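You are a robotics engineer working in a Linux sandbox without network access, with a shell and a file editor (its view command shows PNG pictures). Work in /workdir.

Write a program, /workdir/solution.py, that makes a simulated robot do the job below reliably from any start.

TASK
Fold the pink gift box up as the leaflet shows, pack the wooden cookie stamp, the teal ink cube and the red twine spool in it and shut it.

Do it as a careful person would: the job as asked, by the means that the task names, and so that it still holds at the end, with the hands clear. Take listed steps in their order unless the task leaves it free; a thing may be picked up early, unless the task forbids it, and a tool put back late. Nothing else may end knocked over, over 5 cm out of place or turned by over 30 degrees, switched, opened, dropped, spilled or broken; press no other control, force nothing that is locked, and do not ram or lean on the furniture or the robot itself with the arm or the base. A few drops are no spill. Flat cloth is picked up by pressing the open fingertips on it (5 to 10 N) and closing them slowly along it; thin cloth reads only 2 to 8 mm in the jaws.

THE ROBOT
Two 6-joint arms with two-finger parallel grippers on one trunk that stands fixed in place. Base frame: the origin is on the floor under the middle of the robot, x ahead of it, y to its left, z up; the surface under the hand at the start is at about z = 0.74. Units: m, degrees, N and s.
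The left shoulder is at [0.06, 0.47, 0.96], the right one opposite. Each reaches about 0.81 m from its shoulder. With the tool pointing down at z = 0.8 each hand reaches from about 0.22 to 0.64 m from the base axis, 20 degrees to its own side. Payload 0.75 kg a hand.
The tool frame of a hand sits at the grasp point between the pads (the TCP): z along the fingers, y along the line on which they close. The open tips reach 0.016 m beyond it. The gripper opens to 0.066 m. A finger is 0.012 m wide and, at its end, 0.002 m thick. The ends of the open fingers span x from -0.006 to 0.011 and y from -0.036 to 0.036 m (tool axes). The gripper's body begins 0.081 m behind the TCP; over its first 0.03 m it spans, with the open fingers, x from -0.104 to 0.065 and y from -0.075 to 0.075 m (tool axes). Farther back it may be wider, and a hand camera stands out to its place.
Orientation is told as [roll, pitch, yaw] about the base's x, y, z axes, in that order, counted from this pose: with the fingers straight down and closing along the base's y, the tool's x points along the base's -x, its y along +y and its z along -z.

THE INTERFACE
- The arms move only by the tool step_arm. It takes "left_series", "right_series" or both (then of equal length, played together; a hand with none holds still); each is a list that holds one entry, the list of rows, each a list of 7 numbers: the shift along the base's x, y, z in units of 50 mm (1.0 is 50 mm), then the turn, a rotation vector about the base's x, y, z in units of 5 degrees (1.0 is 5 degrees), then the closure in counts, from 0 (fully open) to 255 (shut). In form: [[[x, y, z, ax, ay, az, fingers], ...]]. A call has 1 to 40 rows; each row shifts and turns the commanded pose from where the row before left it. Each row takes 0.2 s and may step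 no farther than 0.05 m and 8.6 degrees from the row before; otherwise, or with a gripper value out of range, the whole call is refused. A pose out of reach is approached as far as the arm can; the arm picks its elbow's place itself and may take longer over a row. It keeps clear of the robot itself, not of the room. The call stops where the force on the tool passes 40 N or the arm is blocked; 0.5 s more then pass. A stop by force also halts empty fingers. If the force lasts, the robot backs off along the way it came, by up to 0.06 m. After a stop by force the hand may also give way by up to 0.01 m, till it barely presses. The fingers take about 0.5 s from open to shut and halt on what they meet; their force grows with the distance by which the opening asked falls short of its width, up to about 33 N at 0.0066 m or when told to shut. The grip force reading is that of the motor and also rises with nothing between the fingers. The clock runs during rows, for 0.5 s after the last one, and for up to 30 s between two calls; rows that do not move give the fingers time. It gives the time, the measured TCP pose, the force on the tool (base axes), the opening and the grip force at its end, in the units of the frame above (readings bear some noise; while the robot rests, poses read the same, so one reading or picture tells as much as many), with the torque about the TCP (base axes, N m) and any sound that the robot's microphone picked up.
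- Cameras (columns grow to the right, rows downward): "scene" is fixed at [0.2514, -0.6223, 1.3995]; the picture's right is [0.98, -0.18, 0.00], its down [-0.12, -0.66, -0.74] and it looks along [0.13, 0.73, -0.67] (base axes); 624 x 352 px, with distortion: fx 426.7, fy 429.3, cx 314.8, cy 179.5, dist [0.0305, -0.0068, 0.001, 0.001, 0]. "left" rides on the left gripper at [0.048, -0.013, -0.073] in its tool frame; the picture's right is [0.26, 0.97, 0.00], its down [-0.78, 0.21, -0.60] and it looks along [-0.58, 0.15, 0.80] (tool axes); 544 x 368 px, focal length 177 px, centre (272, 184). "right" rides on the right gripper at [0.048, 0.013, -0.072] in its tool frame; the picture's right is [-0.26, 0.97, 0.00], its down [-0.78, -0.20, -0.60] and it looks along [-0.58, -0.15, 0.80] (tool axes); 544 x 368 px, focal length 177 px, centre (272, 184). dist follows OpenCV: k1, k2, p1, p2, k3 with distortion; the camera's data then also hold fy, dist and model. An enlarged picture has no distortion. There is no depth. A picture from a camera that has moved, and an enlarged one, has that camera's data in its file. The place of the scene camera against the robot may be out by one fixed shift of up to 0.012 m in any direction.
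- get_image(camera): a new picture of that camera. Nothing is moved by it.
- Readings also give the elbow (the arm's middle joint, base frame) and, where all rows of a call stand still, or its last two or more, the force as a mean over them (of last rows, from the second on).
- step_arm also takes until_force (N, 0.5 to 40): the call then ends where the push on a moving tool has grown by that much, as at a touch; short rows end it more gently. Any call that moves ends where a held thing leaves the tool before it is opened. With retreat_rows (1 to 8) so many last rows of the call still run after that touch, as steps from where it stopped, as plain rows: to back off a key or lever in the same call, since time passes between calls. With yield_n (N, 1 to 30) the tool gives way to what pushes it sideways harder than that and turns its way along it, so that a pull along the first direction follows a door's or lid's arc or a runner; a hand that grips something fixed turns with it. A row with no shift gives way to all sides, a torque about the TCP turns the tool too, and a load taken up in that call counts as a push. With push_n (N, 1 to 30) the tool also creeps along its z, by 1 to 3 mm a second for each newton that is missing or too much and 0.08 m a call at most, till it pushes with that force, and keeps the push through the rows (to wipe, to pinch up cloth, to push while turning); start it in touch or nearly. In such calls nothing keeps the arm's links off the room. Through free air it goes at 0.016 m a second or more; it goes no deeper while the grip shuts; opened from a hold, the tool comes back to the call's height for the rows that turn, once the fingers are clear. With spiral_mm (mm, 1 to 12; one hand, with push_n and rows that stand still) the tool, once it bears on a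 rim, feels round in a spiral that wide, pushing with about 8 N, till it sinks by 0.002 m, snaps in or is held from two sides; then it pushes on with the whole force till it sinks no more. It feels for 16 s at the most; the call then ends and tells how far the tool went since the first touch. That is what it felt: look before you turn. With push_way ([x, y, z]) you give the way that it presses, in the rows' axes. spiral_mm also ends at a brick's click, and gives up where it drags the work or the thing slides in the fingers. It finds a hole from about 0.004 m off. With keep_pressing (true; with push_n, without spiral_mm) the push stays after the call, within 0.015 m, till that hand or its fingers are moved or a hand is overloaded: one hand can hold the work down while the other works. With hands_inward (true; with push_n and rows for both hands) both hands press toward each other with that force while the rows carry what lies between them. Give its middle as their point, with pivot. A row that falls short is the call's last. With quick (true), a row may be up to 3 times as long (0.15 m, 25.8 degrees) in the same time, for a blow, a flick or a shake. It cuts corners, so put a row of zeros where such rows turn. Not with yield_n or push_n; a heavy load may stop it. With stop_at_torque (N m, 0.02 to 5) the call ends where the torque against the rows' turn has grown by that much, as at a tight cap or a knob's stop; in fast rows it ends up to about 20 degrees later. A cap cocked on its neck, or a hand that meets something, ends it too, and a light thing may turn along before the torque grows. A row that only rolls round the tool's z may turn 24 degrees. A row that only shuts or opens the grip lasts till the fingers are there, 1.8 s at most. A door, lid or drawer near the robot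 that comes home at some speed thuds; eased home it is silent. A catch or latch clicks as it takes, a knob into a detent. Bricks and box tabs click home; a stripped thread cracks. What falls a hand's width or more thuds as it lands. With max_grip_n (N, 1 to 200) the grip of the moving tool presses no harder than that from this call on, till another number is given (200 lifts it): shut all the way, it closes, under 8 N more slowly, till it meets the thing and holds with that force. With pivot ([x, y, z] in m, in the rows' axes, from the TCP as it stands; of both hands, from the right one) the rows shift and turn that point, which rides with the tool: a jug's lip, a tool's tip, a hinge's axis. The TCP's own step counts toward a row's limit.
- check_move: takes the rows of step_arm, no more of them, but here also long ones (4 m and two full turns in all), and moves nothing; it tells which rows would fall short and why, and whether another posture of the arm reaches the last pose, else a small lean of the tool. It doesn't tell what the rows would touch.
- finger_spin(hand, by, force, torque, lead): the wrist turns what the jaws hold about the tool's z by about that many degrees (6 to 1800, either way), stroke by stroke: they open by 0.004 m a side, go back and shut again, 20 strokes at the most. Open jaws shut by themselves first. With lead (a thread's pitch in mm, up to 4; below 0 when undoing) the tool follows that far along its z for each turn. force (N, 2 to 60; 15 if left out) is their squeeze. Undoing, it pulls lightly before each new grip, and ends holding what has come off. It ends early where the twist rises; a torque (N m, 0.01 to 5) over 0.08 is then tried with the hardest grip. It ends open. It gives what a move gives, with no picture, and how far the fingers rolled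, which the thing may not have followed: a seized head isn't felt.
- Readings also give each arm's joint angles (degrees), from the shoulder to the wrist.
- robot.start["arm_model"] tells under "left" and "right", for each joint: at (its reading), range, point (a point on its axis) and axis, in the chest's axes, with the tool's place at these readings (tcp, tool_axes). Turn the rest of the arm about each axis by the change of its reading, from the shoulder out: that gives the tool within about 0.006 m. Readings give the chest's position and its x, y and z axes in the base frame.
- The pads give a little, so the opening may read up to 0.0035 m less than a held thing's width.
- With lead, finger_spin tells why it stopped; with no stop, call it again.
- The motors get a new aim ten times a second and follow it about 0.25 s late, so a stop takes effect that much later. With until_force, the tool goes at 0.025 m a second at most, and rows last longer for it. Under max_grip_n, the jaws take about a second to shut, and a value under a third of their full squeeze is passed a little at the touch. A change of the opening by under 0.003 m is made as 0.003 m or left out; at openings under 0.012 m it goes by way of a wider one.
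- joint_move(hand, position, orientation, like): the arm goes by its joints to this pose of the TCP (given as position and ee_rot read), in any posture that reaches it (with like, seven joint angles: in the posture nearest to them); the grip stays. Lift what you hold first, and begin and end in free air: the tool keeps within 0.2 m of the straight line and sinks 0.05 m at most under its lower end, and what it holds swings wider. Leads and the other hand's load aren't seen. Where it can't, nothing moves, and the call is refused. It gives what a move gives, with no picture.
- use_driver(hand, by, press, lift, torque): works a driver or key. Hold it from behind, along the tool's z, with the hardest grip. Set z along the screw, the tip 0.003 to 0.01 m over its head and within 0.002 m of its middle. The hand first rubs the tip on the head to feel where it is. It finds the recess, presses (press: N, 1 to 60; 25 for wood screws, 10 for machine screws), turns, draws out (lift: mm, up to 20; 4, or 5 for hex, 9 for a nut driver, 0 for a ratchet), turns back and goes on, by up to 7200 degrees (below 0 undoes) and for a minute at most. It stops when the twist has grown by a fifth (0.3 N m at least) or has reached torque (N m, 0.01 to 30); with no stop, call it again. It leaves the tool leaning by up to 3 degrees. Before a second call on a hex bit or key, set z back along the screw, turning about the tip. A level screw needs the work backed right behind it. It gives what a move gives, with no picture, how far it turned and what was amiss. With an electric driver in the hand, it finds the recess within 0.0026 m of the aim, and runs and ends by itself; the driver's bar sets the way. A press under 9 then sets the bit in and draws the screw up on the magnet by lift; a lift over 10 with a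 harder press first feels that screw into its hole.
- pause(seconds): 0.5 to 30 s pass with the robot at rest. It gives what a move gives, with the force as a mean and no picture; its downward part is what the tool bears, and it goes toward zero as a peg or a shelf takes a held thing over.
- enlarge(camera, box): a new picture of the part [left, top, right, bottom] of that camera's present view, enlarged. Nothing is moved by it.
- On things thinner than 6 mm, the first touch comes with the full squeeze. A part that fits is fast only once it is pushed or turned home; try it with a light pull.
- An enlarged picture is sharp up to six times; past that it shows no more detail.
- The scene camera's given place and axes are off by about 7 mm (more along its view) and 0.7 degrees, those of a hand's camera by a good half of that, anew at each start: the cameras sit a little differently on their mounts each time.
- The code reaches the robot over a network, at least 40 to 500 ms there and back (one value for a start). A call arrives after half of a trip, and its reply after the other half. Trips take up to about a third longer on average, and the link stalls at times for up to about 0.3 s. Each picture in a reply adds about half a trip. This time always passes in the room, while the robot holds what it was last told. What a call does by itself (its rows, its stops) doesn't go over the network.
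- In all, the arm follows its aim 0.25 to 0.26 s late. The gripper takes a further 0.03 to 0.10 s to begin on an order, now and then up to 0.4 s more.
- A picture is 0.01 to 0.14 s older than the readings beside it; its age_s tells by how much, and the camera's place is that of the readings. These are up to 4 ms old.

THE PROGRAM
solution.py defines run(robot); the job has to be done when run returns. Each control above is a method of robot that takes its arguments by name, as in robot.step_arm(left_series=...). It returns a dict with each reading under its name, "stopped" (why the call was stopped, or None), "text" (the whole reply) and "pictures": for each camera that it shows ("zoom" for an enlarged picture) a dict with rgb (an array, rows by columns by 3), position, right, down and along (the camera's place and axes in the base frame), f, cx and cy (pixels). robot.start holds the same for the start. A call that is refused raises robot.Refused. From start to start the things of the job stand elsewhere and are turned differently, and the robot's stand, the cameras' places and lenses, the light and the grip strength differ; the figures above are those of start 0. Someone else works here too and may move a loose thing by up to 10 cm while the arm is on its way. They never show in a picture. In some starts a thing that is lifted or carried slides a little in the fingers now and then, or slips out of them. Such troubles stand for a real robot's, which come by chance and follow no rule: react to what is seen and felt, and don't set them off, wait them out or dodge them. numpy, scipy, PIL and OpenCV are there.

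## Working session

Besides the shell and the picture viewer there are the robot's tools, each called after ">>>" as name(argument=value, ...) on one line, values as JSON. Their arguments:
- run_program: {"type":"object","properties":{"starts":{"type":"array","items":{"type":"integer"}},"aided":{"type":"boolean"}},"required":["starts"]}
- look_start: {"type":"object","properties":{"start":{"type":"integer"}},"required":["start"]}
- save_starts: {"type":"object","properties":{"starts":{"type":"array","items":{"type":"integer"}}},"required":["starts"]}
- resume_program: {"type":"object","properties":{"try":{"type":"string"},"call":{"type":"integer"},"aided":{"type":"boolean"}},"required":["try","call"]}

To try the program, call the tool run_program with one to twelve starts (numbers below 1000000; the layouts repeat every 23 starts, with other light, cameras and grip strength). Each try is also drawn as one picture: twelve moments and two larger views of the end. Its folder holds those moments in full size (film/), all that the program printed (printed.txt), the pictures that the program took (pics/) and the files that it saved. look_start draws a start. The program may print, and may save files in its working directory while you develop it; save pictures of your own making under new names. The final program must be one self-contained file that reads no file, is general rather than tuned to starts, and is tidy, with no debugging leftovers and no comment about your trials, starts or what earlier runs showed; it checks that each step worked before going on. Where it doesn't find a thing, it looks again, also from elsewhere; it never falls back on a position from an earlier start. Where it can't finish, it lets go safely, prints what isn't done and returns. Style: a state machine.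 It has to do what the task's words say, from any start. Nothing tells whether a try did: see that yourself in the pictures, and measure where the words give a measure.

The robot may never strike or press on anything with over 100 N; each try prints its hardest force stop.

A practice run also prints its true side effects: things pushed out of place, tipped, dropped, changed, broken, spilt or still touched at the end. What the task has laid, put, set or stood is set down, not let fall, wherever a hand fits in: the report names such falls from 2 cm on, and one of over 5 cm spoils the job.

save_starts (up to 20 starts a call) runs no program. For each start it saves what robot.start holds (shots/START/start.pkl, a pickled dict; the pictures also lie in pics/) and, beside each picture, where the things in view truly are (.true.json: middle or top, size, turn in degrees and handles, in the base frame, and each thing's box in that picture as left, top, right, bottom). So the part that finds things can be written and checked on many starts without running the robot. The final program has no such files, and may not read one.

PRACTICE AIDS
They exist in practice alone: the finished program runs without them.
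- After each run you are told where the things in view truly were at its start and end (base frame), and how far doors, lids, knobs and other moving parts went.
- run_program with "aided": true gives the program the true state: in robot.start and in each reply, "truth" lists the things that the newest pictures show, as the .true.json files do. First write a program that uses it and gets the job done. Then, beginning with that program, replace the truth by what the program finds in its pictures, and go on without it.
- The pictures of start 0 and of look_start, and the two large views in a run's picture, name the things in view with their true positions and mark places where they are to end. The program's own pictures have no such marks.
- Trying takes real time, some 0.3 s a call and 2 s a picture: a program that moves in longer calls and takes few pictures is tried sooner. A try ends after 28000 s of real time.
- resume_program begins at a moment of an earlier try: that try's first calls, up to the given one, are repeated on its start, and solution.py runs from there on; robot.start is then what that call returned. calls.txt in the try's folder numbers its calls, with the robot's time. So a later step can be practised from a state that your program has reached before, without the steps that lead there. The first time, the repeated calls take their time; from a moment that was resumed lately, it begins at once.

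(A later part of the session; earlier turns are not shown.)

>>> run_program(starts=[49,52,55,63,32,25,30,34,36,38,39,42], aided=true)

```text
start 49: the program ran to its end; ended at 1330 s after 642 calls; force stops 0; side effects: none; picture: runs/087_start49/film.png
truly, at the start (base frame, m): pink gift box middle [0.38, 0.262, 0.741], turned -89.0 degrees; wooden cookie stamp middle [0.455, -0.079, 0.753], turned 164.0 degrees; pink gift box inside top [0.384, 0.262, 0.743], turned -89.0 degrees; teal ink cube middle [0.434, -0.15, 0.753], turned 164.0 degrees; red twine spool middle [0.413, -0.222, 0.753], turned 164.0 degrees; pink gift box right outer wall middle [0.382, 0.137, 0.741], turned to -0.0 degrees (shut 90.0, open 0.0); pink gift box right wall top middle [0.382, 0.102, 0.741], turned to 0.0 degrees (shut 90.0, open 0.0); pink gift box right front ear middle [0.293, 0.145, 0.741], turned to -0.0 degrees (shut 90.0, open 0.0); pink gift box right back ear middle [0.471, 0.148, 0.741], turned to 0.0 degrees (shut 90.0, open 0.0); pink gift box right inner wall middle [0.383, 0.068, 0.741], turned to 0.0 degrees (shut 90.0, open 0.0); pink gift box front wall middle [0.29, 0.261, 0.741], turned to 0.0 degrees (shut 90.0, open 0.0); pink gift box back wall middle [0.47, 0.264, 0.741], turned to -0.0 degrees (shut 90.0, open 0.0); pink gift box right lid wing middle [0.562, 0.16, 0.741], turned to 0.0 degrees (shut 90.0, open 0.0); pink gift box lid middle [0.559, 0.265, 0.741], turned to -0.0 degrees (shut 90.0, open 0.0); pink gift box left outer wall middle [0.378, 0.387, 0.741], turned to -0.0 degrees (shut 90.0, open 0.0); pink gift box left front ear middle [0.289, 0.377, 0.741], turned to -0.0 degrees (shut 90.0, open 0.0)
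truly, at the end (base frame, m): pink gift box right wall top middle [0.378, 0.307, 0.805], turned to 83.0 degrees (shut 90.0, open 0.0); pink gift box right outer wall middle [0.378, 0.311, 0.773], turned to 89.6 degrees (shut 90.0, open 0.0); pink gift box right lid wing middle [0.376, 0.294, 0.779], turned to 103.3 degrees (shut 90.0, open 0.0); pink gift box lid middle [0.368, 0.218, 0.802], turned to 91.5 degrees (shut 90.0, open 0.0); pink gift box back wall middle [0.31, 0.224, 0.773], turned to 90.8 degrees (shut 90.0, open 0.0); pink gift box front wall middle [0.428, 0.212, 0.773], turned to 89.3 degrees (shut 90.0, open 0.0); narrow kit tray middle [0.434, -0.151, 0.745], turned 163.0 degrees; pink gift box left wall top middle [0.359, 0.128, 0.805], turned to 84.3 degrees (shut 90.0, open 0.0); pink gift box left inner wall middle [0.359, 0.132, 0.774], turned to 95.0 degrees (shut 90.0, open 0.0); pink gift box left outer wall middle [0.359, 0.125, 0.773], turned to 89.6 degrees (shut 90.0, open 0.0)
truly, parts that move: pink gift box right outer wall turns from 90 (shut) to 0 (open) degrees: -0 at the start, -0.4 to 90.5 on the way, 89.6 at the end; pink gift box right wall top turns from 90 (shut) to 0 (open) degrees: 0 at the start, -0.2 to 99.6 on the way, 83 at the end; pink gift box right front ear turns from 90 (shut) to 0 (open) degrees: -0 at the start, -47.1 to 146.8 on the way, 89.5 at the end; pink gift box right back ear turns from 90 (shut) to 0 (open) degrees: 0 at the start, -1.9 to 149.2 on the way, 89.5 at the end; pink gift box right inner wall turns from 90 (shut) to 0 (open) degrees: 0 at the start, 0 to 115.5 on the way, 96.7 at the end; pink gift box front wall turns from 90 (shut) to 0 (open) degrees: 0 at the start, 0 to 153.1 on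 the way, 89.3 at the end; pink gift box back wall turns from 90 (shut) to 0 (open) degrees: -0 at the start, -0.1 to 91.2 on the way, 90.8 at the end; pink gift box right lid wing turns from 90 (shut) to 0 (open) degrees: 0 at the start, 0 to 172 on the way, 103.3 at the end
The box is packed and shut.
[642 1330s] end, real 1563s

start 52: the program ran to its end; ended at 1555 s after 699 calls; force stops 0; side effects: none; picture: runs/087_start52/film.png
truly, at the start (base frame, m): pink gift box middle [0.39, 0.233, 0.741], turned -65.0 degrees; wooden cookie stamp middle [0.623, -0.14, 0.753], turned 97.0 degrees; pink gift box inside top [0.394, 0.234, 0.743], turned -65.0 degrees; teal ink cube middle [0.548, -0.15, 0.753], turned 97.0 degrees; red twine spool middle [0.474, -0.159, 0.753], turned 97.0 degrees; pink gift box right front ear middle [0.358, 0.09, 0.741], turned to -0.0 degrees (shut 90.0, open 0.0); pink gift box right inner wall middle [0.471, 0.056, 0.741], turned to 0.0 degrees (shut 90.0, open 0.0); pink gift box front wall middle [0.308, 0.195, 0.741], turned to 0.0 degrees (shut 90.0, open 0.0); pink gift box right wall top middle [0.457, 0.087, 0.741], turned to 0.0 degrees (shut 90.0, open 0.0); narrow kit tray middle [0.548, -0.15, 0.745], turned 97.0 degrees; pink gift box right outer wall middle [0.442, 0.119, 0.741], turned to -0.0 degrees (shut 90.0, open 0.0); pink gift box left front ear middle [0.261, 0.301, 0.741], turned to -0.0 degrees (shut 90.0, open 0.0); pink gift box left outer wall middle [0.339, 0.346, 0.741], turned to -0.0 degrees (shut 90.0, open 0.0); pink gift box back wall middle [0.473, 0.27, 0.741], turned to -0.0 degrees (shut 90.0, open 0.0); pink gift box right back ear middle [0.52, 0.164, 0.741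], turned to 0.0 degrees (shut 90.0, open 0.0); pink gift box left wall top middle [0.324, 0.378, 0.741], turned to 0.0 degrees (shut 90.0, open 0.0)
truly, at the end (base frame, m): pink gift box right wall top middle [0.376, 0.311, 0.805], turned to 80.5 degrees (shut 90.0, open 0.0); pink gift box right lid wing middle [0.373, 0.298, 0.779], turned to 103.3 degrees (shut 90.0, open 0.0); pink gift box right outer wall middle [0.377, 0.314, 0.773], turned to 89.6 degrees (shut 90.0, open 0.0); pink gift box right inner wall middle [0.376, 0.307, 0.775], turned to 98.8 degrees (shut 90.0, open 0.0); pink gift box lid middle [0.358, 0.223, 0.802], turned to 91.5 degrees (shut 90.0, open 0.0); pink gift box back wall middle [0.301, 0.234, 0.773], turned to 90.8 degrees (shut 90.0, open 0.0); pink gift box front wall middle [0.417, 0.211, 0.773], turned to 89.4 degrees (shut 90.0, open 0.0); pink gift box left wall top middle [0.341, 0.134, 0.805], turned to 80.6 degrees (shut 90.0, open 0.0); pink gift box left inner wall middle [0.341, 0.138, 0.775], turned to 98.7 degrees (shut 90.0, open 0.0); narrow kit tray middle [0.547, -0.15, 0.745], turned 97.0 degrees
truly, parts that move: pink gift box right front ear turns from 90 (shut) to 0 (open) degrees: -0 at the start, -50.7 to 144.6 on the way, 89.5 at the end; pink gift box right inner wall turns from 90 (shut) to 0 (open) degrees: 0 at the start, 0 to 113 on the way, 98.8 at the end; pink gift box front wall turns from 90 (shut) to 0 (open) degrees: 0 at the start, 0 to 154.1 on the way, 89.4 at the end; pink gift box right wall top turns from 90 (shut) to 0 (open) degrees: 0 at the start, -0.2 to 99.6 on the way, 80.5 at the end; pink gift box right outer wall turns from 90 (shut) to 0 (open) degrees: -0 at the start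, -0 to 90.4 on the way, 89.6 at the end; pink gift box left front ear turns from 90 (shut) to 0 (open) degrees: -0 at the start, -50.7 to 139 on the way, 89.5 at the end; pink gift box left outer wall turns from 90 (shut) to 0 (open) degrees: -0 at the start, -3.4 to 91 on the way, 89.6 at the end; pink gift box back wall turns from 90 (shut) to 0 (open) degrees: -0 at the start, -0.3 to 91.8 on the way, 90.8 at the end
The box is packed and shut.
[699 1554s] end, real 1870s

start 55: the program ran to its end; ended at 1401 s after 635 calls; force stops 0; side effects: none; picture: runs/087_start55/film.png
truly, at the start (base frame, m): pink gift box middle [0.387, 0.175, 0.741], turned -71.0 degrees; wooden cookie stamp middle [0.571, -0.324, 0.753], turned 14.0 degrees; pink gift box inside top [0.391, 0.176, 0.743], turned -71.0 degrees; teal ink cube middle [0.553, -0.251, 0.753], turned 14.0 degrees; red twine spool middle [0.534, -0.178, 0.753], turned 14.0 degrees; pink gift box front wall middle [0.302, 0.146, 0.741], turned to 0.0 degrees (shut 90.0, open 0.0); pink gift box right front ear middle [0.341, 0.036, 0.741], turned to -0.0 degrees (shut 90.0, open 0.0); pink gift box right outer wall middle [0.428, 0.057, 0.741], turned to -0.0 degrees (shut 90.0, open 0.0); pink gift box right inner wall middle [0.45, -0.008, 0.741], turned to 0.0 degrees (shut 90.0, open 0.0); narrow kit tray middle [0.553, -0.251, 0.745], turned 14.0 degrees; pink gift box left front ear middle [0.265, 0.256, 0.741], turned to -0.0 degrees (shut 90.0, open 0.0); pink gift box right wall top middle [0.439, 0.024, 0.741], turned to 0.0 degrees (shut 90.0, open 0.0); pink gift box back wall middle [0.473, 0.205, 0.741], turned to -0.0 degrees (shut 90.0, open 0.0); pink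 gift box left outer wall middle [0.347, 0.293, 0.741], turned to -0.0 degrees (shut 90.0, open 0.0); pink gift box right back ear middle [0.509, 0.094, 0.741], turned to 0.0 degrees (shut 90.0, open 0.0); pink gift box left wall top middle [0.335, 0.326, 0.741], turned to 0.0 degrees (shut 90.0, open 0.0)
truly, at the end (base frame, m): pink gift box right wall top middle [0.374, 0.31, 0.805], turned to 80.8 degrees (shut 90.0, open 0.0); pink gift box right lid wing middle [0.371, 0.297, 0.779], turned to 103.2 degrees (shut 90.0, open 0.0); pink gift box right outer wall middle [0.374, 0.313, 0.773], turned to 89.6 degrees (shut 90.0, open 0.0); pink gift box right inner wall middle [0.373, 0.306, 0.775], turned to 98.4 degrees (shut 90.0, open 0.0); pink gift box lid middle [0.358, 0.221, 0.802], turned to 91.5 degrees (shut 90.0, open 0.0); pink gift box back wall middle [0.301, 0.231, 0.773], turned to 90.8 degrees (shut 90.0, open 0.0); pink gift box front wall middle [0.417, 0.211, 0.773], turned to 89.4 degrees (shut 90.0, open 0.0); pink gift box left wall top middle [0.344, 0.132, 0.805], turned to 80.8 degrees (shut 90.0, open 0.0); pink gift box left inner wall middle [0.344, 0.136, 0.775], turned to 98.5 degrees (shut 90.0, open 0.0); pink gift box left outer wall middle [0.343, 0.129, 0.773], turned to 89.6 degrees (shut 90.0, open 0.0); narrow kit tray middle [0.552, -0.252, 0.745], turned 14.0 degrees
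truly, parts that move: pink gift box front wall turns from 90 (shut) to 0 (open) degrees: 0 at the start, 0 to 156.5 on the way, 89.4 at the end; pink gift box right front ear turns from 90 (shut) to 0 (open) degrees: -0 at the start, -58.7 to 143.7 on the way, 89.5 at the end; pink gift box right outer wall turns from 90 (shut) to 0 (open) degrees: -0 at the start, -0.1 to 90.4 on the way, 89.6 at the end; pink gift box right inner wall turns from 90 (shut) to 0 (open) degrees: 0 at the start, 0 to 110.7 on the way, 98.4 at the end; pink gift box left front ear turns from 90 (shut) to 0 (open) degrees: -0 at the start, -58.7 to 139 on the way, 89.5 at the end; pink gift box right wall top turns from 90 (shut) to 0 (open) degrees: 0 at the start, -0.3 to 99.7 on the way, 80.8 at the end; pink gift box back wall turns from 90 (shut) to 0 (open) degrees: -0 at the start, -0.1 to 91.2 on the way, 90.8 at the end; pink gift box left outer wall turns from 90 (shut) to 0 (open) degrees: -0 at the start, -2.2 to 90.5 on the way, 89.6 at the end
The box is packed and shut.
[635 1401s] end, real 1661s

start 63: the program ran to its end; ended at 1286 s after 634 calls; force stops 0; side effects: none; picture: runs/087_start63/film.png
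truly, at the start (base frame, m): pink gift box middle [0.363, 0.222, 0.741], turned -112.0 degrees; wooden cookie stamp middle [0.566, -0.043, 0.753], turned -151.0 degrees; pink gift box inside top [0.366, 0.221, 0.743], turned -112.0 degrees; teal ink cube middle [0.602, -0.109, 0.753], turned -151.0 degrees; red twine spool middle [0.638, -0.175, 0.753], turned -151.0 degrees; stamped yellow t-shirt middle [0.531, -0.73, 0.742], its own corners (two of the hem, then the upper outer ends) [[0.3, -0.563, 0.742], [0.3, -0.896, 0.742], [0.646, -0.982, 0.743], [0.646, -0.478, 0.743]], the middle of its top edge [0.734, -0.73, 0.742], 100% lying open; pink gift box back wall middle [0.447, 0.189, 0.741], turned to -0.0 degrees (shut 90.0, open 0.0); pink gift box left outer wall middle [0.409, 0.338, 0.741], turned to -0.0 degrees (shut 90.0, open 0.0); pink gift box front wall middle [0.279, 0.256, 0.741], turned to 0.0 degrees (shut 90.0, open 0.0); pink gift box left back ear middle [0.488, 0.297, 0.741], turned to 0.0 degrees (shut 90.0, open 0.0); pink gift box left wall top middle [0.422, 0.371, 0.741], turned to 0.0 degrees (shut 90.0, open 0.0); pink gift box left front ear middle [0.323, 0.363, 0.741], turned to -0.0 degrees (shut 90.0, open 0.0); pink gift box left inner wall middle [0.434, 0.403, 0.741], turned to 0.0 degrees (shut 90.0, open 0.0); pink gift box right outer wall middle [0.316, 0.106, 0.741], turned to -0.0 degrees (shut 90.0, open 0.0); pink gift box right back ear middle [0.403, 0.081, 0.741], turned to 0.0 degrees (shut 90.0, open 0.0); pink gift box lid middle [0.529, 0.156, 0.741], turned to -0.0 degrees (shut 90.0, open 0.0)
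truly, at the end (base frame, m): pink gift box right wall top middle [0.38, 0.312, 0.805], turned to 80.1 degrees (shut 90.0, open 0.0); pink gift box right lid wing middle [0.377, 0.298, 0.779], turned to 103.3 degrees (shut 90.0, open 0.0); pink gift box right outer wall middle [0.38, 0.315, 0.773], turned to 89.6 degrees (shut 90.0, open 0.0); pink gift box right inner wall middle [0.379, 0.308, 0.775], turned to 99.1 degrees (shut 90.0, open 0.0); pink gift box lid middle [0.367, 0.222, 0.802], turned to 91.5 degrees (shut 90.0, open 0.0); pink gift box back wall middle [0.31, 0.23, 0.773], turned to 90.8 degrees (shut 90.0, open 0.0); pink gift box front wall middle [0.427, 0.214, 0.773], turned to 89.3 degrees (shut 90.0, open 0.0); pink gift box left wall top middle [0.356, 0.133, 0.805], turned to 83.8 degrees (shut 90.0, open 0.0); pink gift box left inner wall middle [0.356, 0.137, 0.774], turned to 95.5 degrees (shut 90.0, open 0.0); pink gift box left outer wall middle [0.355, 0.13, 0.773], turned to 89.6 degrees (shut 90.0, open 0.0); narrow kit tray middle [0.602, -0.11, 0.745], turned -151.0 degrees
truly, parts that move: pink gift box back wall turns from 90 (shut) to 0 (open) degrees: -0 at the start, -0 to 91.2 on the way, 90.8 at the end; pink gift box left outer wall turns from 90 (shut) to 0 (open) degrees: -0 at the start, -1.4 to 90.5 on the way, 89.6 at the end; pink gift box front wall turns from 90 (shut) to 0 (open) degrees: 0 at the start, 0 to 155.9 on the way, 89.3 at the end; pink gift box left back ear turns from 90 (shut) to 0 (open) degrees: 0 at the start, -1.3 to 161.9 on the way, 89.5 at the end; pink gift box left wall top turns from 90 (shut) to 0 (open) degrees: 0 at the start, 0 to 99.1 on the way, 83.8 at the end; pink gift box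 left front ear turns from 90 (shut) to 0 (open) degrees: -0 at the start, -56.5 to 137.3 on the way, 89.5 at the end; pink gift box left inner wall turns from 90 (shut) to 0 (open) degrees: 0 at the start, 0 to 101.8 on the way, 95.5 at the end; pink gift box right outer wall turns from 90 (shut) to 0 (open) degrees: -0 at the start, -1.1 to 90.4 on the way, 89.6 at the end
The box is packed and shut.
[634 1286s] end, real 1537s

start 32: the program ran to its end; ended at 1438 s after 656 calls; force stops 0; side effects: none; picture: runs/087_start32/film.png
truly, at the start (base frame, m): pink gift box middle [0.387, 0.175, 0.741], turned -71.0 degrees; wooden cookie stamp middle [0.571, -0.324, 0.753], turned 14.0 degrees; pink gift box inside top [0.391, 0.176, 0.743], turned -71.0 degrees; teal ink cube middle [0.553, -0.251, 0.753], turned 14.0 degrees; red twine spool middle [0.534, -0.178, 0.753], turned 14.0 degrees; narrow kit tray middle [0.553, -0.251, 0.745], turned 14.0 degrees; pink gift box right front ear middle [0.341, 0.036, 0.741], turned to -0.0 degrees (shut 90.0, open 0.0); pink gift box front wall middle [0.302, 0.146, 0.741], turned to 0.0 degrees (shut 90.0, open 0.0); pink gift box right outer wall middle [0.428, 0.057, 0.741], turned to -0.0 degrees (shut 90.0, open 0.0); pink gift box right wall top middle [0.439, 0.024, 0.741], turned to 0.0 degrees (shut 90.0, open 0.0); pink gift box right inner wall middle [0.45, -0.008, 0.741], turned to 0.0 degrees (shut 90.0, open 0.0); pink gift box left front ear middle [0.265, 0.256, 0.741], turned to -0.0 degrees (shut 90.0, open 0.0); pink gift box right back ear middle [0.509, 0.094, 0.741], turned to 0.0 degrees (shut 90.0, open 0.0); pink gift box back wall middle [0.473, 0.205,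 0.741], turned to -0.0 degrees (shut 90.0, open 0.0); pink gift box left outer wall middle [0.347, 0.293, 0.741], turned to -0.0 degrees (shut 90.0, open 0.0); pink gift box left wall top middle [0.335, 0.326, 0.741], turned to 0.0 degrees (shut 90.0, open 0.0)
truly, at the end (base frame, m): pink gift box right wall top middle [0.376, 0.309, 0.805], turned to 80.6 degrees (shut 90.0, open 0.0); pink gift box right lid wing middle [0.373, 0.296, 0.779], turned to 103.3 degrees (shut 90.0, open 0.0); pink gift box right outer wall middle [0.376, 0.312, 0.773], turned to 89.6 degrees (shut 90.0, open 0.0); pink gift box right inner wall middle [0.375, 0.305, 0.775], turned to 98.7 degrees (shut 90.0, open 0.0); pink gift box lid middle [0.363, 0.22, 0.802], turned to 91.5 degrees (shut 90.0, open 0.0); pink gift box back wall middle [0.305, 0.228, 0.773], turned to 90.8 degrees (shut 90.0, open 0.0); pink gift box front wall middle [0.422, 0.211, 0.773], turned to 89.3 degrees (shut 90.0, open 0.0); pink gift box left wall top middle [0.351, 0.13, 0.805], turned to 82.8 degrees (shut 90.0, open 0.0); pink gift box left inner wall middle [0.351, 0.134, 0.774], turned to 96.5 degrees (shut 90.0, open 0.0); pink gift box left outer wall middle [0.35, 0.127, 0.773], turned to 89.6 degrees (shut 90.0, open 0.0); narrow kit tray middle [0.552, -0.252, 0.745], turned 14.0 degrees
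truly, parts that move: pink gift box right front ear turns from 90 (shut) to 0 (open) degrees: -0 at the start, -54.9 to 149.9 on the way, 89.5 at the end; pink gift box front wall turns from 90 (shut) to 0 (open) degrees: 0 at the start, 0 to 155.4 on the way, 89.3 at the end; pink gift box right outer wall turns from 90 (shut) to 0 (open) degrees: -0 at the start, -0 to 90.4 on the way, 89.6 at the end; pink gift box right wall top turns from 90 (shut) to 0 (open) degrees: 0 at the start, -0.2 to 99.6 on the way, 80.6 at the end; pink gift box right inner wall turns from 90 (shut) to 0 (open) degrees: 0 at the start, 0 to 114.6 on the way, 98.7 at the end; pink gift box left front ear turns from 90 (shut) to 0 (open) degrees: -0 at the start, -54.9 to 137.4 on the way, 89.5 at the end; pink gift box right back ear turns from 90 (shut) to 0 (open) degrees: 0 at the start, -2.2 to 151.5 on the way, 89.5 at the end; pink gift box back wall turns from 90 (shut) to 0 (open) degrees: -0 at the start, -0.1 to 91.2 on the way, 90.8 at the end
The box is packed and shut.
[656 1437s] end, real 1670s

start 25: the program ran to its end; ended at 1567 s after 803 calls; force stops 1, the hardest at 43 N; side effects: none; picture: runs/087_start25/film.png
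truly, at the start (base frame, m): pink gift box middle [0.321, 0.235, 0.741], turned -66.0 degrees; wooden cookie stamp middle [0.287, -0.068, 0.753], turned -177.0 degrees; pink gift box inside top [0.325, 0.236, 0.743], turned -66.0 degrees; teal ink cube middle [0.29, -0.143, 0.753], turned -177.0 degrees; red twine spool middle [0.293, -0.218, 0.753], turned -177.0 degrees; pink gift box back wall middle [0.404, 0.271, 0.741], turned to -0.0 degrees (shut 90.0, open 0.0); pink gift box right back ear middle [0.45, 0.165, 0.741], turned to 0.0 degrees (shut 90.0, open 0.0); pink gift box right outer wall middle [0.372, 0.12, 0.741], turned to -0.0 degrees (shut 90.0, open 0.0); pink gift box lid middle [0.485, 0.307, 0.741], turned to -0.0 degrees (shut 90.0, open 0.0); pink gift box right wall top middle [0.386, 0.089, 0.741], turned to 0.0 degrees (shut 90.0, open 0.0); pink gift box right lid wing middle [0.529, 0.211, 0.741], turned to 0.0 degrees (shut 90.0, open 0.0); pink gift box front wall middle [0.239, 0.198, 0.741], turned to 0.0 degrees (shut 90.0, open 0.0); pink gift box left back ear middle [0.356, 0.377, 0.741], turned to 0.0 degrees (shut 90.0, open 0.0); pink gift box right inner wall middle [0.4, 0.057, 0.741], turned to 0.0 degrees (shut 90.0, open 0.0); pink gift box right front ear middle [0.287, 0.092, 0.741], turned to -0.0 degrees (shut 90.0, open 0.0); narrow kit tray middle [0.29, -0.143, 0.745], turned -177.0 degrees
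truly, at the end (base frame, m): pink gift box right wall top middle [0.43, 0.332, 0.805], turned to 81.6 degrees (shut 90.0, open 0.0); pink gift box right lid wing middle [0.433, 0.324, 0.792], turned to 89.1 degrees (shut 90.0, open 0.0); pink gift box right outer wall middle [0.43, 0.335, 0.773], turned to 89.6 degrees (shut 90.0, open 0.0); pink gift box lid middle [0.424, 0.242, 0.815], turned to 78.6 degrees (shut 90.0, open 0.0); pink gift box back wall middle [0.367, 0.245, 0.773], turned to 90.8 degrees (shut 90.0, open 0.0); narrow kit tray middle [0.29, -0.143, 0.745], turned -177.0 degrees; pink gift box tuck flap middle [0.48, 0.239, 0.797], turned to 98.9 degrees (shut 90.0, open 0.0); pink gift box left lid wing middle [0.417, 0.141, 0.828], turned to -33.0 degrees (shut 90.0, open 0.0); pink gift box left wall top middle [0.42, 0.152, 0.805], turned to 82.5 degrees (shut 90.0, open 0.0); pink gift box left outer wall middle [0.42, 0.148, 0.773], turned to 89.6 degrees (shut 90.0, open 0.0)
truly, parts that move: pink gift box back wall turns from 90 (shut) to 0 (open) degrees: -0 at the start, -0 to 91.2 on the way, 90.8 at the end; pink gift box right back ear turns from 90 (shut) to 0 (open) degrees: 0 at the start, -0.4 to 159.5 on the way, 89.5 at the end; pink gift box right outer wall turns from 90 (shut) to 0 (open) degrees: -0 at the start, -1.4 to 90.4 on the way, 89.6 at the end; pink gift box lid turns from 90 (shut) to 0 (open) degrees: -0 at the start, -4.5 to 91.5 on the way, 78.6 at the end; pink gift box right wall top turns from 90 (shut) to 0 (open) degrees: 0 at the start, -0.2 to 99.6 on the way, 81.6 at the end; pink gift box right lid wing turns from 90 (shut) to 0 (open) degrees: 0 at the start, -2.4 to 172 on the way, 89.1 at the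 end; pink gift box front wall turns from 90 (shut) to 0 (open) degrees: 0 at the start, -0.4 to 152.3 on the way, 89.6 at the end; pink gift box left back ear turns from 90 (shut) to 0 (open) degrees: 0 at the start, -0.7 to 153.1 on the way, 89.5 at the end
fault: raise_back_wall
raise_back: the fingers have lost their hold
fault: swing_lid_shut
  [678] row 3 (left hand): the force on the tool passed its limit at 43 N (the readings are from a
shut_lid: a hand was stopped on its way
shut_lid: the left hand has missed the tuck
The box is packed and shut.
[803 1567s] end, real 1918s

start 30: the program ran to its end; ended at 1321 s after 599 calls; force stops 0; side effects: none; picture: runs/087_start30/film.png
truly, at the start (base frame, m): pink gift box middle [0.352, 0.222, 0.741], turned -102.0 degrees; wooden cookie stamp middle [0.494, -0.067, 0.753], turned 164.0 degrees; pink gift box inside top [0.356, 0.221, 0.743], turned -102.0 degrees; teal ink cube middle [0.473, -0.139, 0.753], turned 164.0 degrees; red twine spool middle [0.452, -0.211, 0.753], turned 164.0 degrees; pink gift box back wall middle [0.441, 0.204, 0.741], turned to -0.0 degrees (shut 90.0, open 0.0); pink gift box front wall middle [0.264, 0.24, 0.741], turned to 0.0 degrees (shut 90.0, open 0.0); pink gift box right outer wall middle [0.327, 0.1, 0.741], turned to -0.0 degrees (shut 90.0, open 0.0); pink gift box left outer wall middle [0.377, 0.345, 0.741], turned to -0.0 degrees (shut 90.0, open 0.0); pink gift box right back ear middle [0.417, 0.09, 0.741], turned to 0.0 degrees (shut 90.0, open 0.0); pink gift box right front ear middle [0.242, 0.126, 0.741], turned to -0.0 degrees (shut 90.0, open 0.0); pink gift box left back ear middle [0.463, 0.318, 0.741], turned to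 0.0 degrees (shut 90.0, open 0.0); pink gift box left front ear middle [0.288, 0.354, 0.741], turned to -0.0 degrees (shut 90.0, open 0.0); pink gift box right wall top middle [0.321, 0.065, 0.741], turned to 0.0 degrees (shut 90.0, open 0.0); pink gift box left wall top middle [0.384, 0.379, 0.741], turned to 0.0 degrees (shut 90.0, open 0.0); pink gift box lid middle [0.528, 0.186, 0.741], turned to -0.0 degrees (shut 90.0, open 0.0)
truly, at the end (base frame, m): pink gift box middle [0.366, 0.217, 0.741], turned 82.0 degrees; wooden cookie stamp middle [0.494, -0.067, 0.753], turned 164.0 degrees; pink gift box inside top [0.362, 0.218, 0.743], turned 82.0 degrees; teal ink cube middle [0.473, -0.139, 0.753], turned 164.0 degrees; red twine spool middle [0.452, -0.211, 0.753], turned 164.0 degrees; pink gift box right lid wing middle [0.323, 0.33, 0.863], turned to 0.8 degrees (shut 90.0, open 0.0); pink gift box tuck flap middle [0.307, 0.226, 0.947], turned to 0.2 degrees (shut 90.0, open 0.0); pink gift box lid middle [0.307, 0.226, 0.862], turned to -0.1 degrees (shut 90.0, open 0.0); pink gift box right wall top middle [0.379, 0.307, 0.805], turned to 80.8 degrees (shut 90.0, open 0.0); pink gift box right back ear middle [0.347, 0.311, 0.772], turned to 89.5 degrees (shut 90.0, open 0.0); pink gift box right outer wall middle [0.38, 0.31, 0.773], turned to 89.7 degrees (shut 90.0, open 0.0); pink gift box right inner wall middle [0.379, 0.303, 0.775], turned to 99.3 degrees (shut 90.0, open 0.0); pink gift box back wall middle [0.308, 0.226, 0.773], turned to 89.9 degrees (shut 90.0, open 0.0); pink gift box front wall middle [0.425, 0.209, 0.773], turned to 89.3 degrees (shut 90.0, open 0.0); pink gift box left wall top middle [0.353, 0.128, 0.805], turned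 to 82.2 degrees (shut 90.0, open 0.0); narrow kit tray middle [0.473, -0.139, 0.745], turned 164.0 degrees
truly, parts that move: pink gift box back wall turns from 90 (shut) to 0 (open) degrees: -0 at the start, -0 to 89.9 on the way, 89.9 at the end; pink gift box front wall turns from 90 (shut) to 0 (open) degrees: 0 at the start, 0 to 153.6 on the way, 89.3 at the end; pink gift box right outer wall turns from 90 (shut) to 0 (open) degrees: -0 at the start, -0.1 to 90.5 on the way, 89.7 at the end; pink gift box left outer wall turns from 90 (shut) to 0 (open) degrees: -0 at the start, -0.5 to 90.5 on the way, 89.6 at the end; pink gift box right back ear turns from 90 (shut) to 0 (open) degrees: 0 at the start, -1.7 to 151.9 on the way, 89.5 at the end; pink gift box right front ear turns from 90 (shut) to 0 (open) degrees: -0 at the start, -48.9 to 142 on the way, 89.5 at the end; pink gift box left back ear turns from 90 (shut) to 0 (open) degrees: 0 at the start, -1.6 to 160.4 on the way, 89.5 at the end; pink gift box left front ear turns from 90 (shut) to 0 (open) degrees: -0 at the start, -48.9 to 142.4 on the way, 89.5 at the end
fault: raise_back_wall
raise_back: the fingers have lost their hold
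fetch_item: "local variable ''self'' is not defined"
KeyError: "local variable ''self'' is not defined"
fault: transfer
fetch_item: "local variable ''self'' is not defined"
KeyError: "local variable ''self'' is not defined"
Not done: the step fetch_item and those after it.
[599 1321s] end, real 1475s

start 34: the program ran to its end; ended at 1163 s after 542 calls; force stops 0; side effects: none; picture: runs/087_start34/film.png
truly, at the start (base frame, m): pink gift box middle [0.273, 0.188, 0.741], turned -60.0 degrees; wooden cookie stamp middle [0.409, -0.237, 0.753], turned -63.0 degrees; pink gift box inside top [0.276, 0.19, 0.743], turned -60.0 degrees; teal ink cube middle [0.476, -0.203, 0.753], turned -63.0 degrees; red twine spool middle [0.543, -0.169, 0.753], turned -63.0 degrees; narrow kit tray middle [0.476, -0.203, 0.745], turned -63.0 degrees; pink gift box right back ear middle [0.408, 0.132, 0.741], turned to 0.0 degrees (shut 90.0, open 0.0); pink gift box back wall middle [0.351, 0.233, 0.741], turned to -0.0 degrees (shut 90.0, open 0.0); pink gift box right lid wing middle [0.481, 0.187, 0.741], turned to 0.0 degrees (shut 90.0, open 0.0); pink gift box right outer wall middle [0.335, 0.08, 0.741], turned to -0.0 degrees (shut 90.0, open 0.0); pink gift box lid middle [0.428, 0.278, 0.741], turned to -0.0 degrees (shut 90.0, open 0.0); pink gift box right wall top middle [0.353, 0.05, 0.741], turned to 0.0 degrees (shut 90.0, open 0.0); pink gift box right inner wall middle [0.37, 0.02, 0.741], turned to 0.0 degrees (shut 90.0, open 0.0); pink gift box left back ear middle [0.292, 0.333, 0.741], turned to 0.0 degrees (shut 90.0, open 0.0); pink gift box right front ear middle [0.254, 0.043, 0.741], turned to -0.0 degrees (shut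 90.0, open 0.0); pink gift box front wall middle [0.195, 0.143, 0.741], turned to 0.0 degrees (shut 90.0, open 0.0)
truly, at the end (base frame, m): pink gift box middle [0.359, 0.225, 0.741], turned 83.0 degrees; wooden cookie stamp middle [0.409, -0.237, 0.753], turned -63.0 degrees; pink gift box inside top [0.355, 0.226, 0.743], turned 83.0 degrees; teal ink cube middle [0.476, -0.203, 0.753], turned -63.0 degrees; red twine spool middle [0.543, -0.169, 0.753], turned -63.0 degrees; pink gift box right lid wing middle [0.314, 0.337, 0.863], turned to 0.4 degrees (shut 90.0, open 0.0); pink gift box tuck flap middle [0.301, 0.233, 0.947], turned to 0.2 degrees (shut 90.0, open 0.0); pink gift box lid middle [0.3, 0.233, 0.862], turned to 0.0 degrees (shut 90.0, open 0.0); pink gift box right wall top middle [0.37, 0.315, 0.805], turned to 80.3 degrees (shut 90.0, open 0.0); pink gift box right back ear middle [0.337, 0.319, 0.772], turned to 89.5 degrees (shut 90.0, open 0.0); pink gift box right outer wall middle [0.37, 0.318, 0.773], turned to 89.6 degrees (shut 90.0, open 0.0); pink gift box right inner wall middle [0.369, 0.311, 0.775], turned to 98.9 degrees (shut 90.0, open 0.0); pink gift box back wall middle [0.3, 0.233, 0.773], turned to 90.2 degrees (shut 90.0, open 0.0); pink gift box left lid wing middle [0.286, 0.128, 0.863], turned to -3.5 degrees (shut 90.0, open 0.0); pink gift box front wall middle [0.417, 0.218, 0.773], turned to 90.0 degrees (shut 90.0, open 0.0); narrow kit tray middle [0.476, -0.203, 0.745], turned -63.0 degrees
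truly, parts that move: pink gift box right back ear turns from 90 (shut) to 0 (open) degrees: 0 at the start, -1.5 to 151.3 on the way, 89.5 at the end; pink gift box back wall turns from 90 (shut) to 0 (open) degrees: -0 at the start, -0.1 to 90.2 on the way, 90.2 at the end; pink gift box right lid wing turns from 90 (shut) to 0 (open) degrees: 0 at the start, 0 to 0.5 on the way, 0.4 at the end; pink gift box right outer wall turns from 90 (shut) to 0 (open) degrees: -0 at the start, -0 to 90.5 on the way, 89.6 at the end; pink gift box lid turns from 90 (shut) to 0 (open) degrees: -0 at the start, -0.2 to 10.5 on the way, 0 at the end; pink gift box right wall top turns from 90 (shut) to 0 (open) degrees: 0 at the start, -0.2 to 99.6 on the way, 80.3 at the end; pink gift box right inner wall turns from 90 (shut) to 0 (open) degrees: 0 at the start, 0 to 113.6 on the way, 98.9 at the end; pink gift box left back ear turns from 90 (shut) to 0 (open) degrees: 0 at the start, -1.5 to 161 on the way, 89.5 at the end
fault: transfer
fetch_item: "local variable ''self'' is not defined"
KeyError: "local variable ''self'' is not defined"
fetch_item: "local variable ''self'' is not defined"
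KeyError: "local variable ''self'' is not defined"
fetch_item: "local variable ''self'' is not defined"
KeyError: "local variable ''self'' is not defined"
Not done: the step fetch_item and those after it.
[542 1162s] end, real 1346s

start 36: the program ran to its end; ended at 1211 s after 538 calls; force stops 0; side effects: none; picture: runs/087_start36/film.png
truly, at the start (base frame, m): pink gift box middle [0.37, 0.134, 0.741], turned -61.0 degrees; wooden cookie stamp middle [0.403, -0.183, 0.753], turned -64.0 degrees; pink gift box inside top [0.373, 0.136, 0.743], turned -61.0 degrees; teal ink cube middle [0.471, -0.15, 0.753], turned -64.0 degrees; red twine spool middle [0.538, -0.118, 0.753], turned -64.0 degrees; pink gift box back wall middle [0.449, 0.179, 0.741], turned to -0.0 degrees (shut 90.0, open 0.0); pink gift box left back ear middle [0.391, 0.279, 0.741], turned to 0.0 degrees (shut 90.0, open 0.0); pink gift box left outer wall middle [0.309, 0.243, 0.741], turned to -0.0 degrees (shut 90.0, open 0.0); pink gift box lid middle [0.526, 0.222, 0.741], turned to -0.0 degrees (shut 90.0, open 0.0); pink gift box left lid wing middle [0.475, 0.314, 0.741], turned to 0.0 degrees (shut 90.0, open 0.0); narrow kit tray middle [0.471, -0.15, 0.745], turned -64.0 degrees; pink gift box left wall top middle [0.292, 0.274, 0.741], turned to 0.0 degrees (shut 90.0, open 0.0); pink gift box right back ear middle [0.504, 0.077, 0.741], turned to 0.0 degrees (shut 90.0, open 0.0); pink gift box front wall middle [0.291, 0.09, 0.741], turned to 0.0 degrees (shut 90.0, open 0.0); pink gift box left inner wall middle [0.275, 0.304, 0.741], turned to 0.0 degrees (shut 90.0, open 0.0); pink gift box right outer wall middle [0.431, 0.025, 0.741],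 turned to -0.0 degrees (shut 90.0, open 0.0)
truly, at the end (base frame, m): pink gift box middle [0.366, 0.217, 0.741], turned 82.0 degrees; wooden cookie stamp middle [0.403, -0.183, 0.753], turned -64.0 degrees; pink gift box inside top [0.362, 0.218, 0.743], turned 82.0 degrees; teal ink cube middle [0.471, -0.15, 0.753], turned -64.0 degrees; red twine spool middle [0.538, -0.118, 0.753], turned -64.0 degrees; pink gift box right lid wing middle [0.322, 0.33, 0.863], turned to 0.6 degrees (shut 90.0, open 0.0); pink gift box tuck flap middle [0.307, 0.225, 0.947], turned to 0.2 degrees (shut 90.0, open 0.0); pink gift box lid middle [0.307, 0.225, 0.862], turned to -0.2 degrees (shut 90.0, open 0.0); pink gift box right wall top middle [0.378, 0.307, 0.805], turned to 80.6 degrees (shut 90.0, open 0.0); pink gift box right back ear middle [0.346, 0.311, 0.772], turned to 89.5 degrees (shut 90.0, open 0.0); pink gift box right outer wall middle [0.379, 0.31, 0.773], turned to 89.6 degrees (shut 90.0, open 0.0); pink gift box right inner wall middle [0.378, 0.303, 0.775], turned to 98.6 degrees (shut 90.0, open 0.0); pink gift box back wall middle [0.308, 0.225, 0.773], turned to 89.9 degrees (shut 90.0, open 0.0); pink gift box left lid wing middle [0.292, 0.121, 0.863], turned to -2.6 degrees (shut 90.0, open 0.0); pink gift box front wall middle [0.425, 0.209, 0.773], turned to 90.5 degrees (shut 90.0, open 0.0); pink gift box left wall top middle [0.354, 0.128, 0.805], turned to 80.9 degrees (shut 90.0, open 0.0)
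truly, parts that move: pink gift box back wall turns from 90 (shut) to 0 (open) degrees: -0 at the start, -0 to 89.9 on the way, 89.9 at the end; pink gift box left back ear turns from 90 (shut) to 0 (open) degrees: 0 at the start, -1.5 to 162.2 on the way, 89.5 at the end; pink gift box left outer wall turns from 90 (shut) to 0 (open) degrees: -0 at the start, -0.3 to 90.5 on the way, 89.6 at the end; pink gift box lid turns from 90 (shut) to 0 (open) degrees: -0 at the start, -0.2 to 10.3 on the way, -0.2 at the end; pink gift box left lid wing turns from 90 (shut) to 0 (open) degrees: 0 at the start, -19.2 to 46.3 on the way, -2.6 at the end; pink gift box left wall top turns from 90 (shut) to 0 (open) degrees: 0 at the start, 0 to 99.2 on the way, 80.9 at the end; pink gift box right back ear turns from 90 (shut) to 0 (open) degrees: 0 at the start, -1.6 to 152.1 on the way, 89.5 at the end; pink gift box front wall turns from 90 (shut) to 0 (open) degrees: 0 at the start, 0 to 153.2 on the way, 90.5 at the end
fault: carry
crease_front: the fingers have lost their hold
fetch_item: "local variable ''self'' is not defined"
KeyError: "local variable ''self'' is not defined"
fetch_item: "local variable ''self'' is not defined"
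KeyError: "local variable ''self'' is not defined"
fault: transfer
Not done: the step fetch_item and those after it.
[538 1210s] end, real 1381s

start 38: the program ran to its end; ended at 1359 s after 612 calls; force stops 0; side effects: none; picture: runs/087_start38/film.png
truly, at the start (base frame, m): pink gift box middle [0.334, 0.184, 0.741], turned -103.0 degrees; wooden cookie stamp middle [0.543, -0.127, 0.753], turned 92.0 degrees; pink gift box inside top [0.338, 0.183, 0.743], turned -103.0 degrees; teal ink cube middle [0.468, -0.129, 0.753], turned 92.0 degrees; red twine spool middle [0.393, -0.131, 0.753], turned 92.0 degrees; pink gift box right inner wall middle [0.292, -0.005, 0.741], turned to 0.0 degrees (shut 90.0, open 0.0); pink gift box right wall top middle [0.299, 0.028, 0.741], turned to 0.0 degrees (shut 90.0, open 0.0); narrow kit tray middle [0.468, -0.129, 0.745], turned 92.0 degrees; pink gift box right outer wall middle [0.307, 0.062, 0.741], turned to -0.0 degrees (shut 90.0, open 0.0); pink gift box right back ear middle [0.396, 0.051, 0.741], turned to 0.0 degrees (shut 90.0, open 0.0); pink gift box right lid wing middle [0.487, 0.042, 0.741], turned to 0.0 degrees (shut 90.0, open 0.0); pink gift box right front ear middle [0.222, 0.09, 0.741], turned to -0.0 degrees (shut 90.0, open 0.0); pink gift box front wall middle [0.246, 0.204, 0.741], turned to 0.0 degrees (shut 90.0, open 0.0); pink gift box back wall middle [0.423, 0.164, 0.741], turned to -0.0 degrees (shut 90.0, open 0.0); pink gift box left outer wall middle [0.362, 0.306, 0.741], turned to -0.0 degrees (shut 90.0, open 0.0); pink gift box left front ear middle [0.273, 0.317, 0.741], turned to -0.0 degrees (shut 90.0, open 0.0)
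truly, at the end (base frame, m): pink gift box middle [0.362, 0.216, 0.741], turned 81.0 degrees; wooden cookie stamp middle [0.543, -0.127, 0.753], turned 92.0 degrees; pink gift box inside top [0.358, 0.217, 0.743], turned 81.0 degrees; teal ink cube middle [0.468, -0.129, 0.753], turned 92.0 degrees; red twine spool middle [0.393, -0.131, 0.753], turned 92.0 degrees; pink gift box right lid wing middle [0.321, 0.33, 0.863], turned to 0.9 degrees (shut 90.0, open 0.0); pink gift box tuck flap middle [0.304, 0.226, 0.947], turned to 0.2 degrees (shut 90.0, open 0.0); pink gift box lid middle [0.303, 0.226, 0.862], turned to 0.1 degrees (shut 90.0, open 0.0); pink gift box right wall top middle [0.376, 0.305, 0.804], turned to 92.6 degrees (shut 90.0, open 0.0); pink gift box right back ear middle [0.344, 0.31, 0.772], turned to 89.5 degrees (shut 90.0, open 0.0); pink gift box right outer wall middle [0.377, 0.309, 0.773], turned to 89.6 degrees (shut 90.0, open 0.0); pink gift box right inner wall middle [0.376, 0.301, 0.773], turned to 86.8 degrees (shut 90.0, open 0.0); pink gift box back wall middle [0.304, 0.226, 0.773], turned to 89.8 degrees (shut 90.0, open 0.0); pink gift box left lid wing middle [0.286, 0.122, 0.863], turned to -2.1 degrees (shut 90.0, open 0.0); pink gift box front wall middle [0.42, 0.207, 0.773], turned to 90.0 degrees (shut 90.0, open 0.0); pink gift box left wall top middle [0.347, 0.127, 0.805], turned to 81.6 degrees (shut 90.0, open 0.0)
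truly, parts that move: pink gift box right inner wall turns from 90 (shut) to 0 (open) degrees: 0 at the start, 0 to 103 on the way, 86.8 at the end; pink gift box right wall top turns from 90 (shut) to 0 (open) degrees: 0 at the start, -0.3 to 99.6 on the way, 92.6 at the end; pink gift box right outer wall turns from 90 (shut) to 0 (open) degrees: -0 at the start, -1.1 to 90.4 on the way, 89.6 at the end; pink gift box right back ear turns from 90 (shut) to 0 (open) degrees: 0 at the start, -1.7 to 153.7 on the way, 89.5 at the end; pink gift box right lid wing turns from 90 (shut) to 0 (open) degrees: 0 at the start, 0 to 1.1 on the way, 0.9 at the end; pink gift box right front ear turns from 90 (shut) to 0 (open) degrees: -0 at the start, -46.6 to 151 on the way, 89.5 at the end; pink gift box front wall turns from 90 (shut) to 0 (open) degrees: 0 at the start, 0 to 153 on the way, 90 at the end; pink gift box back wall turns from 90 (shut) to 0 (open) degrees: -0 at the start, -0 to 89.8 on the way, 89.8 at the end
fault: raise_back_wall
raise_back: the fingers have lost their hold
fetch_item: "local variable ''self'' is not defined"
KeyError: "local variable ''self'' is not defined"
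fetch_item: "local variable ''self'' is not defined"
KeyError: "local variable ''self'' is not defined"
fetch_item: "local variable ''self'' is not defined"
Not done: the step fetch_item and those after it.
[612 1358s] end, real 1489s

start 39: the program ran to its end; ended at 1563 s after 693 calls; force stops 0; side effects: none; picture: runs/087_start39/film.png
truly, at the start (base frame, m): pink gift box middle [0.382, 0.183, 0.741], turned -91.0 degrees; wooden cookie stamp middle [0.462, -0.18, 0.753], turned 105.0 degrees; pink gift box inside top [0.386, 0.183, 0.743], turned -91.0 degrees; teal ink cube middle [0.389, -0.199, 0.753], turned 105.0 degrees; red twine spool middle [0.317, -0.219, 0.753], turned 105.0 degrees; pink gift box right front ear middle [0.292, 0.068, 0.741], turned to -0.0 degrees (shut 90.0, open 0.0); pink gift box front wall middle [0.292, 0.184, 0.741], turned to 0.0 degrees (shut 90.0, open 0.0); pink gift box right outer wall middle [0.381, 0.058, 0.741], turned to -0.0 degrees (shut 90.0, open 0.0); narrow kit tray middle [0.389, -0.199, 0.745], turned 105.0 degrees; pink gift box right wall top middle [0.38, 0.023, 0.741], turned to 0.0 degrees (shut 90.0, open 0.0); pink gift box right inner wall middle [0.38, -0.011, 0.741], turned to 0.0 degrees (shut 90.0, open 0.0); pink gift box right back ear middle [0.47, 0.066, 0.741], turned to 0.0 degrees (shut 90.0, open 0.0); pink gift box back wall middle [0.473, 0.182, 0.741], turned to -0.0 degrees (shut 90.0, open 0.0); pink gift box left front ear middle [0.294, 0.3, 0.741], turned to -0.0 degrees (shut 90.0, open 0.0); pink gift box left outer wall middle [0.383, 0.308, 0.741], turned to -0.0 degrees (shut 90.0, open 0.0); pink gift box left back ear middle [0.472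, 0.298, 0.741], turned to 0.0 degrees (shut 90.0, open 0.0)
truly, at the end (base frame, m): pink gift box right wall top middle [0.375, 0.318, 0.805], turned to 80.5 degrees (shut 90.0, open 0.0); pink gift box right lid wing middle [0.373, 0.305, 0.779], turned to 103.3 degrees (shut 90.0, open 0.0); pink gift box right outer wall middle [0.376, 0.321, 0.773], turned to 89.6 degrees (shut 90.0, open 0.0); pink gift box right inner wall middle [0.375, 0.314, 0.775], turned to 98.8 degrees (shut 90.0, open 0.0); pink gift box lid middle [0.363, 0.229, 0.802], turned to 91.5 degrees (shut 90.0, open 0.0); pink gift box back wall middle [0.306, 0.236, 0.773], turned to 90.8 degrees (shut 90.0, open 0.0); narrow kit tray middle [0.389, -0.2, 0.745], turned 105.0 degrees; pink gift box front wall middle [0.423, 0.221, 0.773], turned to 89.3 degrees (shut 90.0, open 0.0); pink gift box left wall top middle [0.352, 0.139, 0.805], turned to 80.4 degrees (shut 90.0, open 0.0); pink gift box left inner wall middle [0.353, 0.143, 0.775], turned to 98.9 degrees (shut 90.0, open 0.0); pink gift box left outer wall middle [0.352, 0.136, 0.773], turned to 89.6 degrees (shut 90.0, open 0.0)
truly, parts that move: pink gift box right front ear turns from 90 (shut) to 0 (open) degrees: -0 at the start, -49.9 to 152.5 on the way, 89.5 at the end; pink gift box front wall turns from 90 (shut) to 0 (open) degrees: 0 at the start, 0 to 154 on the way, 89.3 at the end; pink gift box right outer wall turns from 90 (shut) to 0 (open) degrees: -0 at the start, -0 to 90.5 on the way, 89.6 at the end; pink gift box right wall top turns from 90 (shut) to 0 (open) degrees: 0 at the start, -0.3 to 99.4 on the way, 80.5 at the end; pink gift box right inner wall turns from 90 (shut) to 0 (open) degrees: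 0 at the start, 0 to 110.9 on the way, 98.8 at the end; pink gift box right back ear turns from 90 (shut) to 0 (open) degrees: 0 at the start, -1.6 to 152.2 on the way, 89.5 at the end; pink gift box back wall turns from 90 (shut) to 0 (open) degrees: -0 at the start, -0.1 to 91.2 on the way, 90.8 at the end; pink gift box left front ear turns from 90 (shut) to 0 (open) degrees: -0 at the start, -49.9 to 140.7 on the way, 89.5 at the end
fault: push_ear
The box is packed and shut.
[693 1563s] end, real 1796s

start 42: the program ran to its end; ended at 1105 s after 536 calls; force stops 0; side effects: none; picture: runs/087_start42/film.png
truly, at the start (base frame, m): pink gift box middle [0.345, 0.252, 0.741], turned -66.0 degrees; wooden cookie stamp middle [0.499, -0.162, 0.753], turned 89.0 degrees; pink gift box inside top [0.348, 0.253, 0.743], turned -66.0 degrees; teal ink cube middle [0.424, -0.161, 0.753], turned 89.0 degrees; red twine spool middle [0.349, -0.16, 0.753], turned 89.0 degrees; pink gift box back wall middle [0.427, 0.289, 0.741], turned to -0.0 degrees (shut 90.0, open 0.0); pink gift box right outer wall middle [0.395, 0.138, 0.741], turned to -0.0 degrees (shut 90.0, open 0.0); pink gift box right back ear middle [0.473, 0.182, 0.741], turned to 0.0 degrees (shut 90.0, open 0.0); pink gift box right wall top middle [0.41, 0.106, 0.741], turned to 0.0 degrees (shut 90.0, open 0.0); pink gift box front wall middle [0.262, 0.215, 0.741], turned to 0.0 degrees (shut 90.0, open 0.0); pink gift box right front ear middle [0.31, 0.109, 0.741], turned to -0.0 degrees (shut 90.0, open 0.0); pink gift box right inner wall middle [0.424, 0.074, 0.741], turned to 0.0 degrees (shut 90.0, open 0.0); pink gift box lid middle [0.508, 0.325, 0.741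], turned to -0.0 degrees (shut 90.0, open 0.0); pink gift box right lid wing middle [0.552, 0.229, 0.741], turned to 0.0 degrees (shut 90.0, open 0.0); narrow kit tray middle [0.424, -0.161, 0.745], turned 89.0 degrees; pink gift box left back ear middle [0.379, 0.394, 0.741], turned to 0.0 degrees (shut 90.0, open 0.0)
truly, at the end (base frame, m): pink gift box middle [0.359, 0.226, 0.741], turned 83.0 degrees; wooden cookie stamp middle [0.499, -0.162, 0.753], turned 89.0 degrees; pink gift box inside top [0.355, 0.227, 0.743], turned 83.0 degrees; teal ink cube middle [0.424, -0.161, 0.753], turned 89.0 degrees; red twine spool middle [0.349, -0.16, 0.753], turned 89.0 degrees; pink gift box right lid wing middle [0.313, 0.338, 0.863], turned to 1.1 degrees (shut 90.0, open 0.0); pink gift box tuck flap middle [0.3, 0.234, 0.947], turned to 0.3 degrees (shut 90.0, open 0.0); pink gift box lid middle [0.3, 0.234, 0.862], turned to -0.2 degrees (shut 90.0, open 0.0); pink gift box right wall top middle [0.37, 0.316, 0.805], turned to 86.9 degrees (shut 90.0, open 0.0); pink gift box right back ear middle [0.337, 0.32, 0.772], turned to 89.5 degrees (shut 90.0, open 0.0); pink gift box right outer wall middle [0.37, 0.319, 0.773], turned to 89.6 degrees (shut 90.0, open 0.0); pink gift box right inner wall middle [0.369, 0.312, 0.774], turned to 92.4 degrees (shut 90.0, open 0.0); pink gift box back wall middle [0.3, 0.234, 0.773], turned to 89.9 degrees (shut 90.0, open 0.0); pink gift box left lid wing middle [0.286, 0.129, 0.863], turned to -2.5 degrees (shut 90.0, open 0.0); pink gift box front wall middle [0.418, 0.219, 0.773], turned to 89.3 degrees (shut 90.0, open 0.0); narrow kit tray middle [0.424, -0.161, 0.745], turned 89.0 degrees
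truly, parts that move: pink gift box back wall turns from 90 (shut) to 0 (open) degrees: -0 at the start, -0 to 89.9 on the way, 89.9 at the end; pink gift box right outer wall turns from 90 (shut) to 0 (open) degrees: -0 at the start, -2.4 to 90.5 on the way, 89.6 at the end; pink gift box right back ear turns from 90 (shut) to 0 (open) degrees: 0 at the start, -0.7 to 151.2 on the way, 89.5 at the end; pink gift box right wall top turns from 90 (shut) to 0 (open) degrees: 0 at the start, -0.2 to 99.7 on the way, 86.9 at the end; pink gift box front wall turns from 90 (shut) to 0 (open) degrees: 0 at the start, 0 to 154 on the way, 89.3 at the end; pink gift box right front ear turns from 90 (shut) to 0 (open) degrees: -0 at the start, -50.1 to 141.9 on the way, 89.5 at the end; pink gift box right inner wall turns from 90 (shut) to 0 (open) degrees: 0 at the start, 0 to 110.6 on the way, 92.4 at the end; pink gift box lid turns from 90 (shut) to 0 (open) degrees: -0 at the start, -0.2 to 9.1 on the way, -0.2 at the end
fault: carry
fold_back_ear: the fingers have lost their hold
fetch_item: "local variable ''self'' is not defined"
KeyError: "local variable ''self'' is not defined"
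fetch_item: "local variable ''self'' is not defined"
KeyError: "local variable ''self'' is not defined"
fetch_item: "local variable ''self'' is not defined"
Not done: the step fetch_item and those after it.
[536 1105s] end, real 1325s
```

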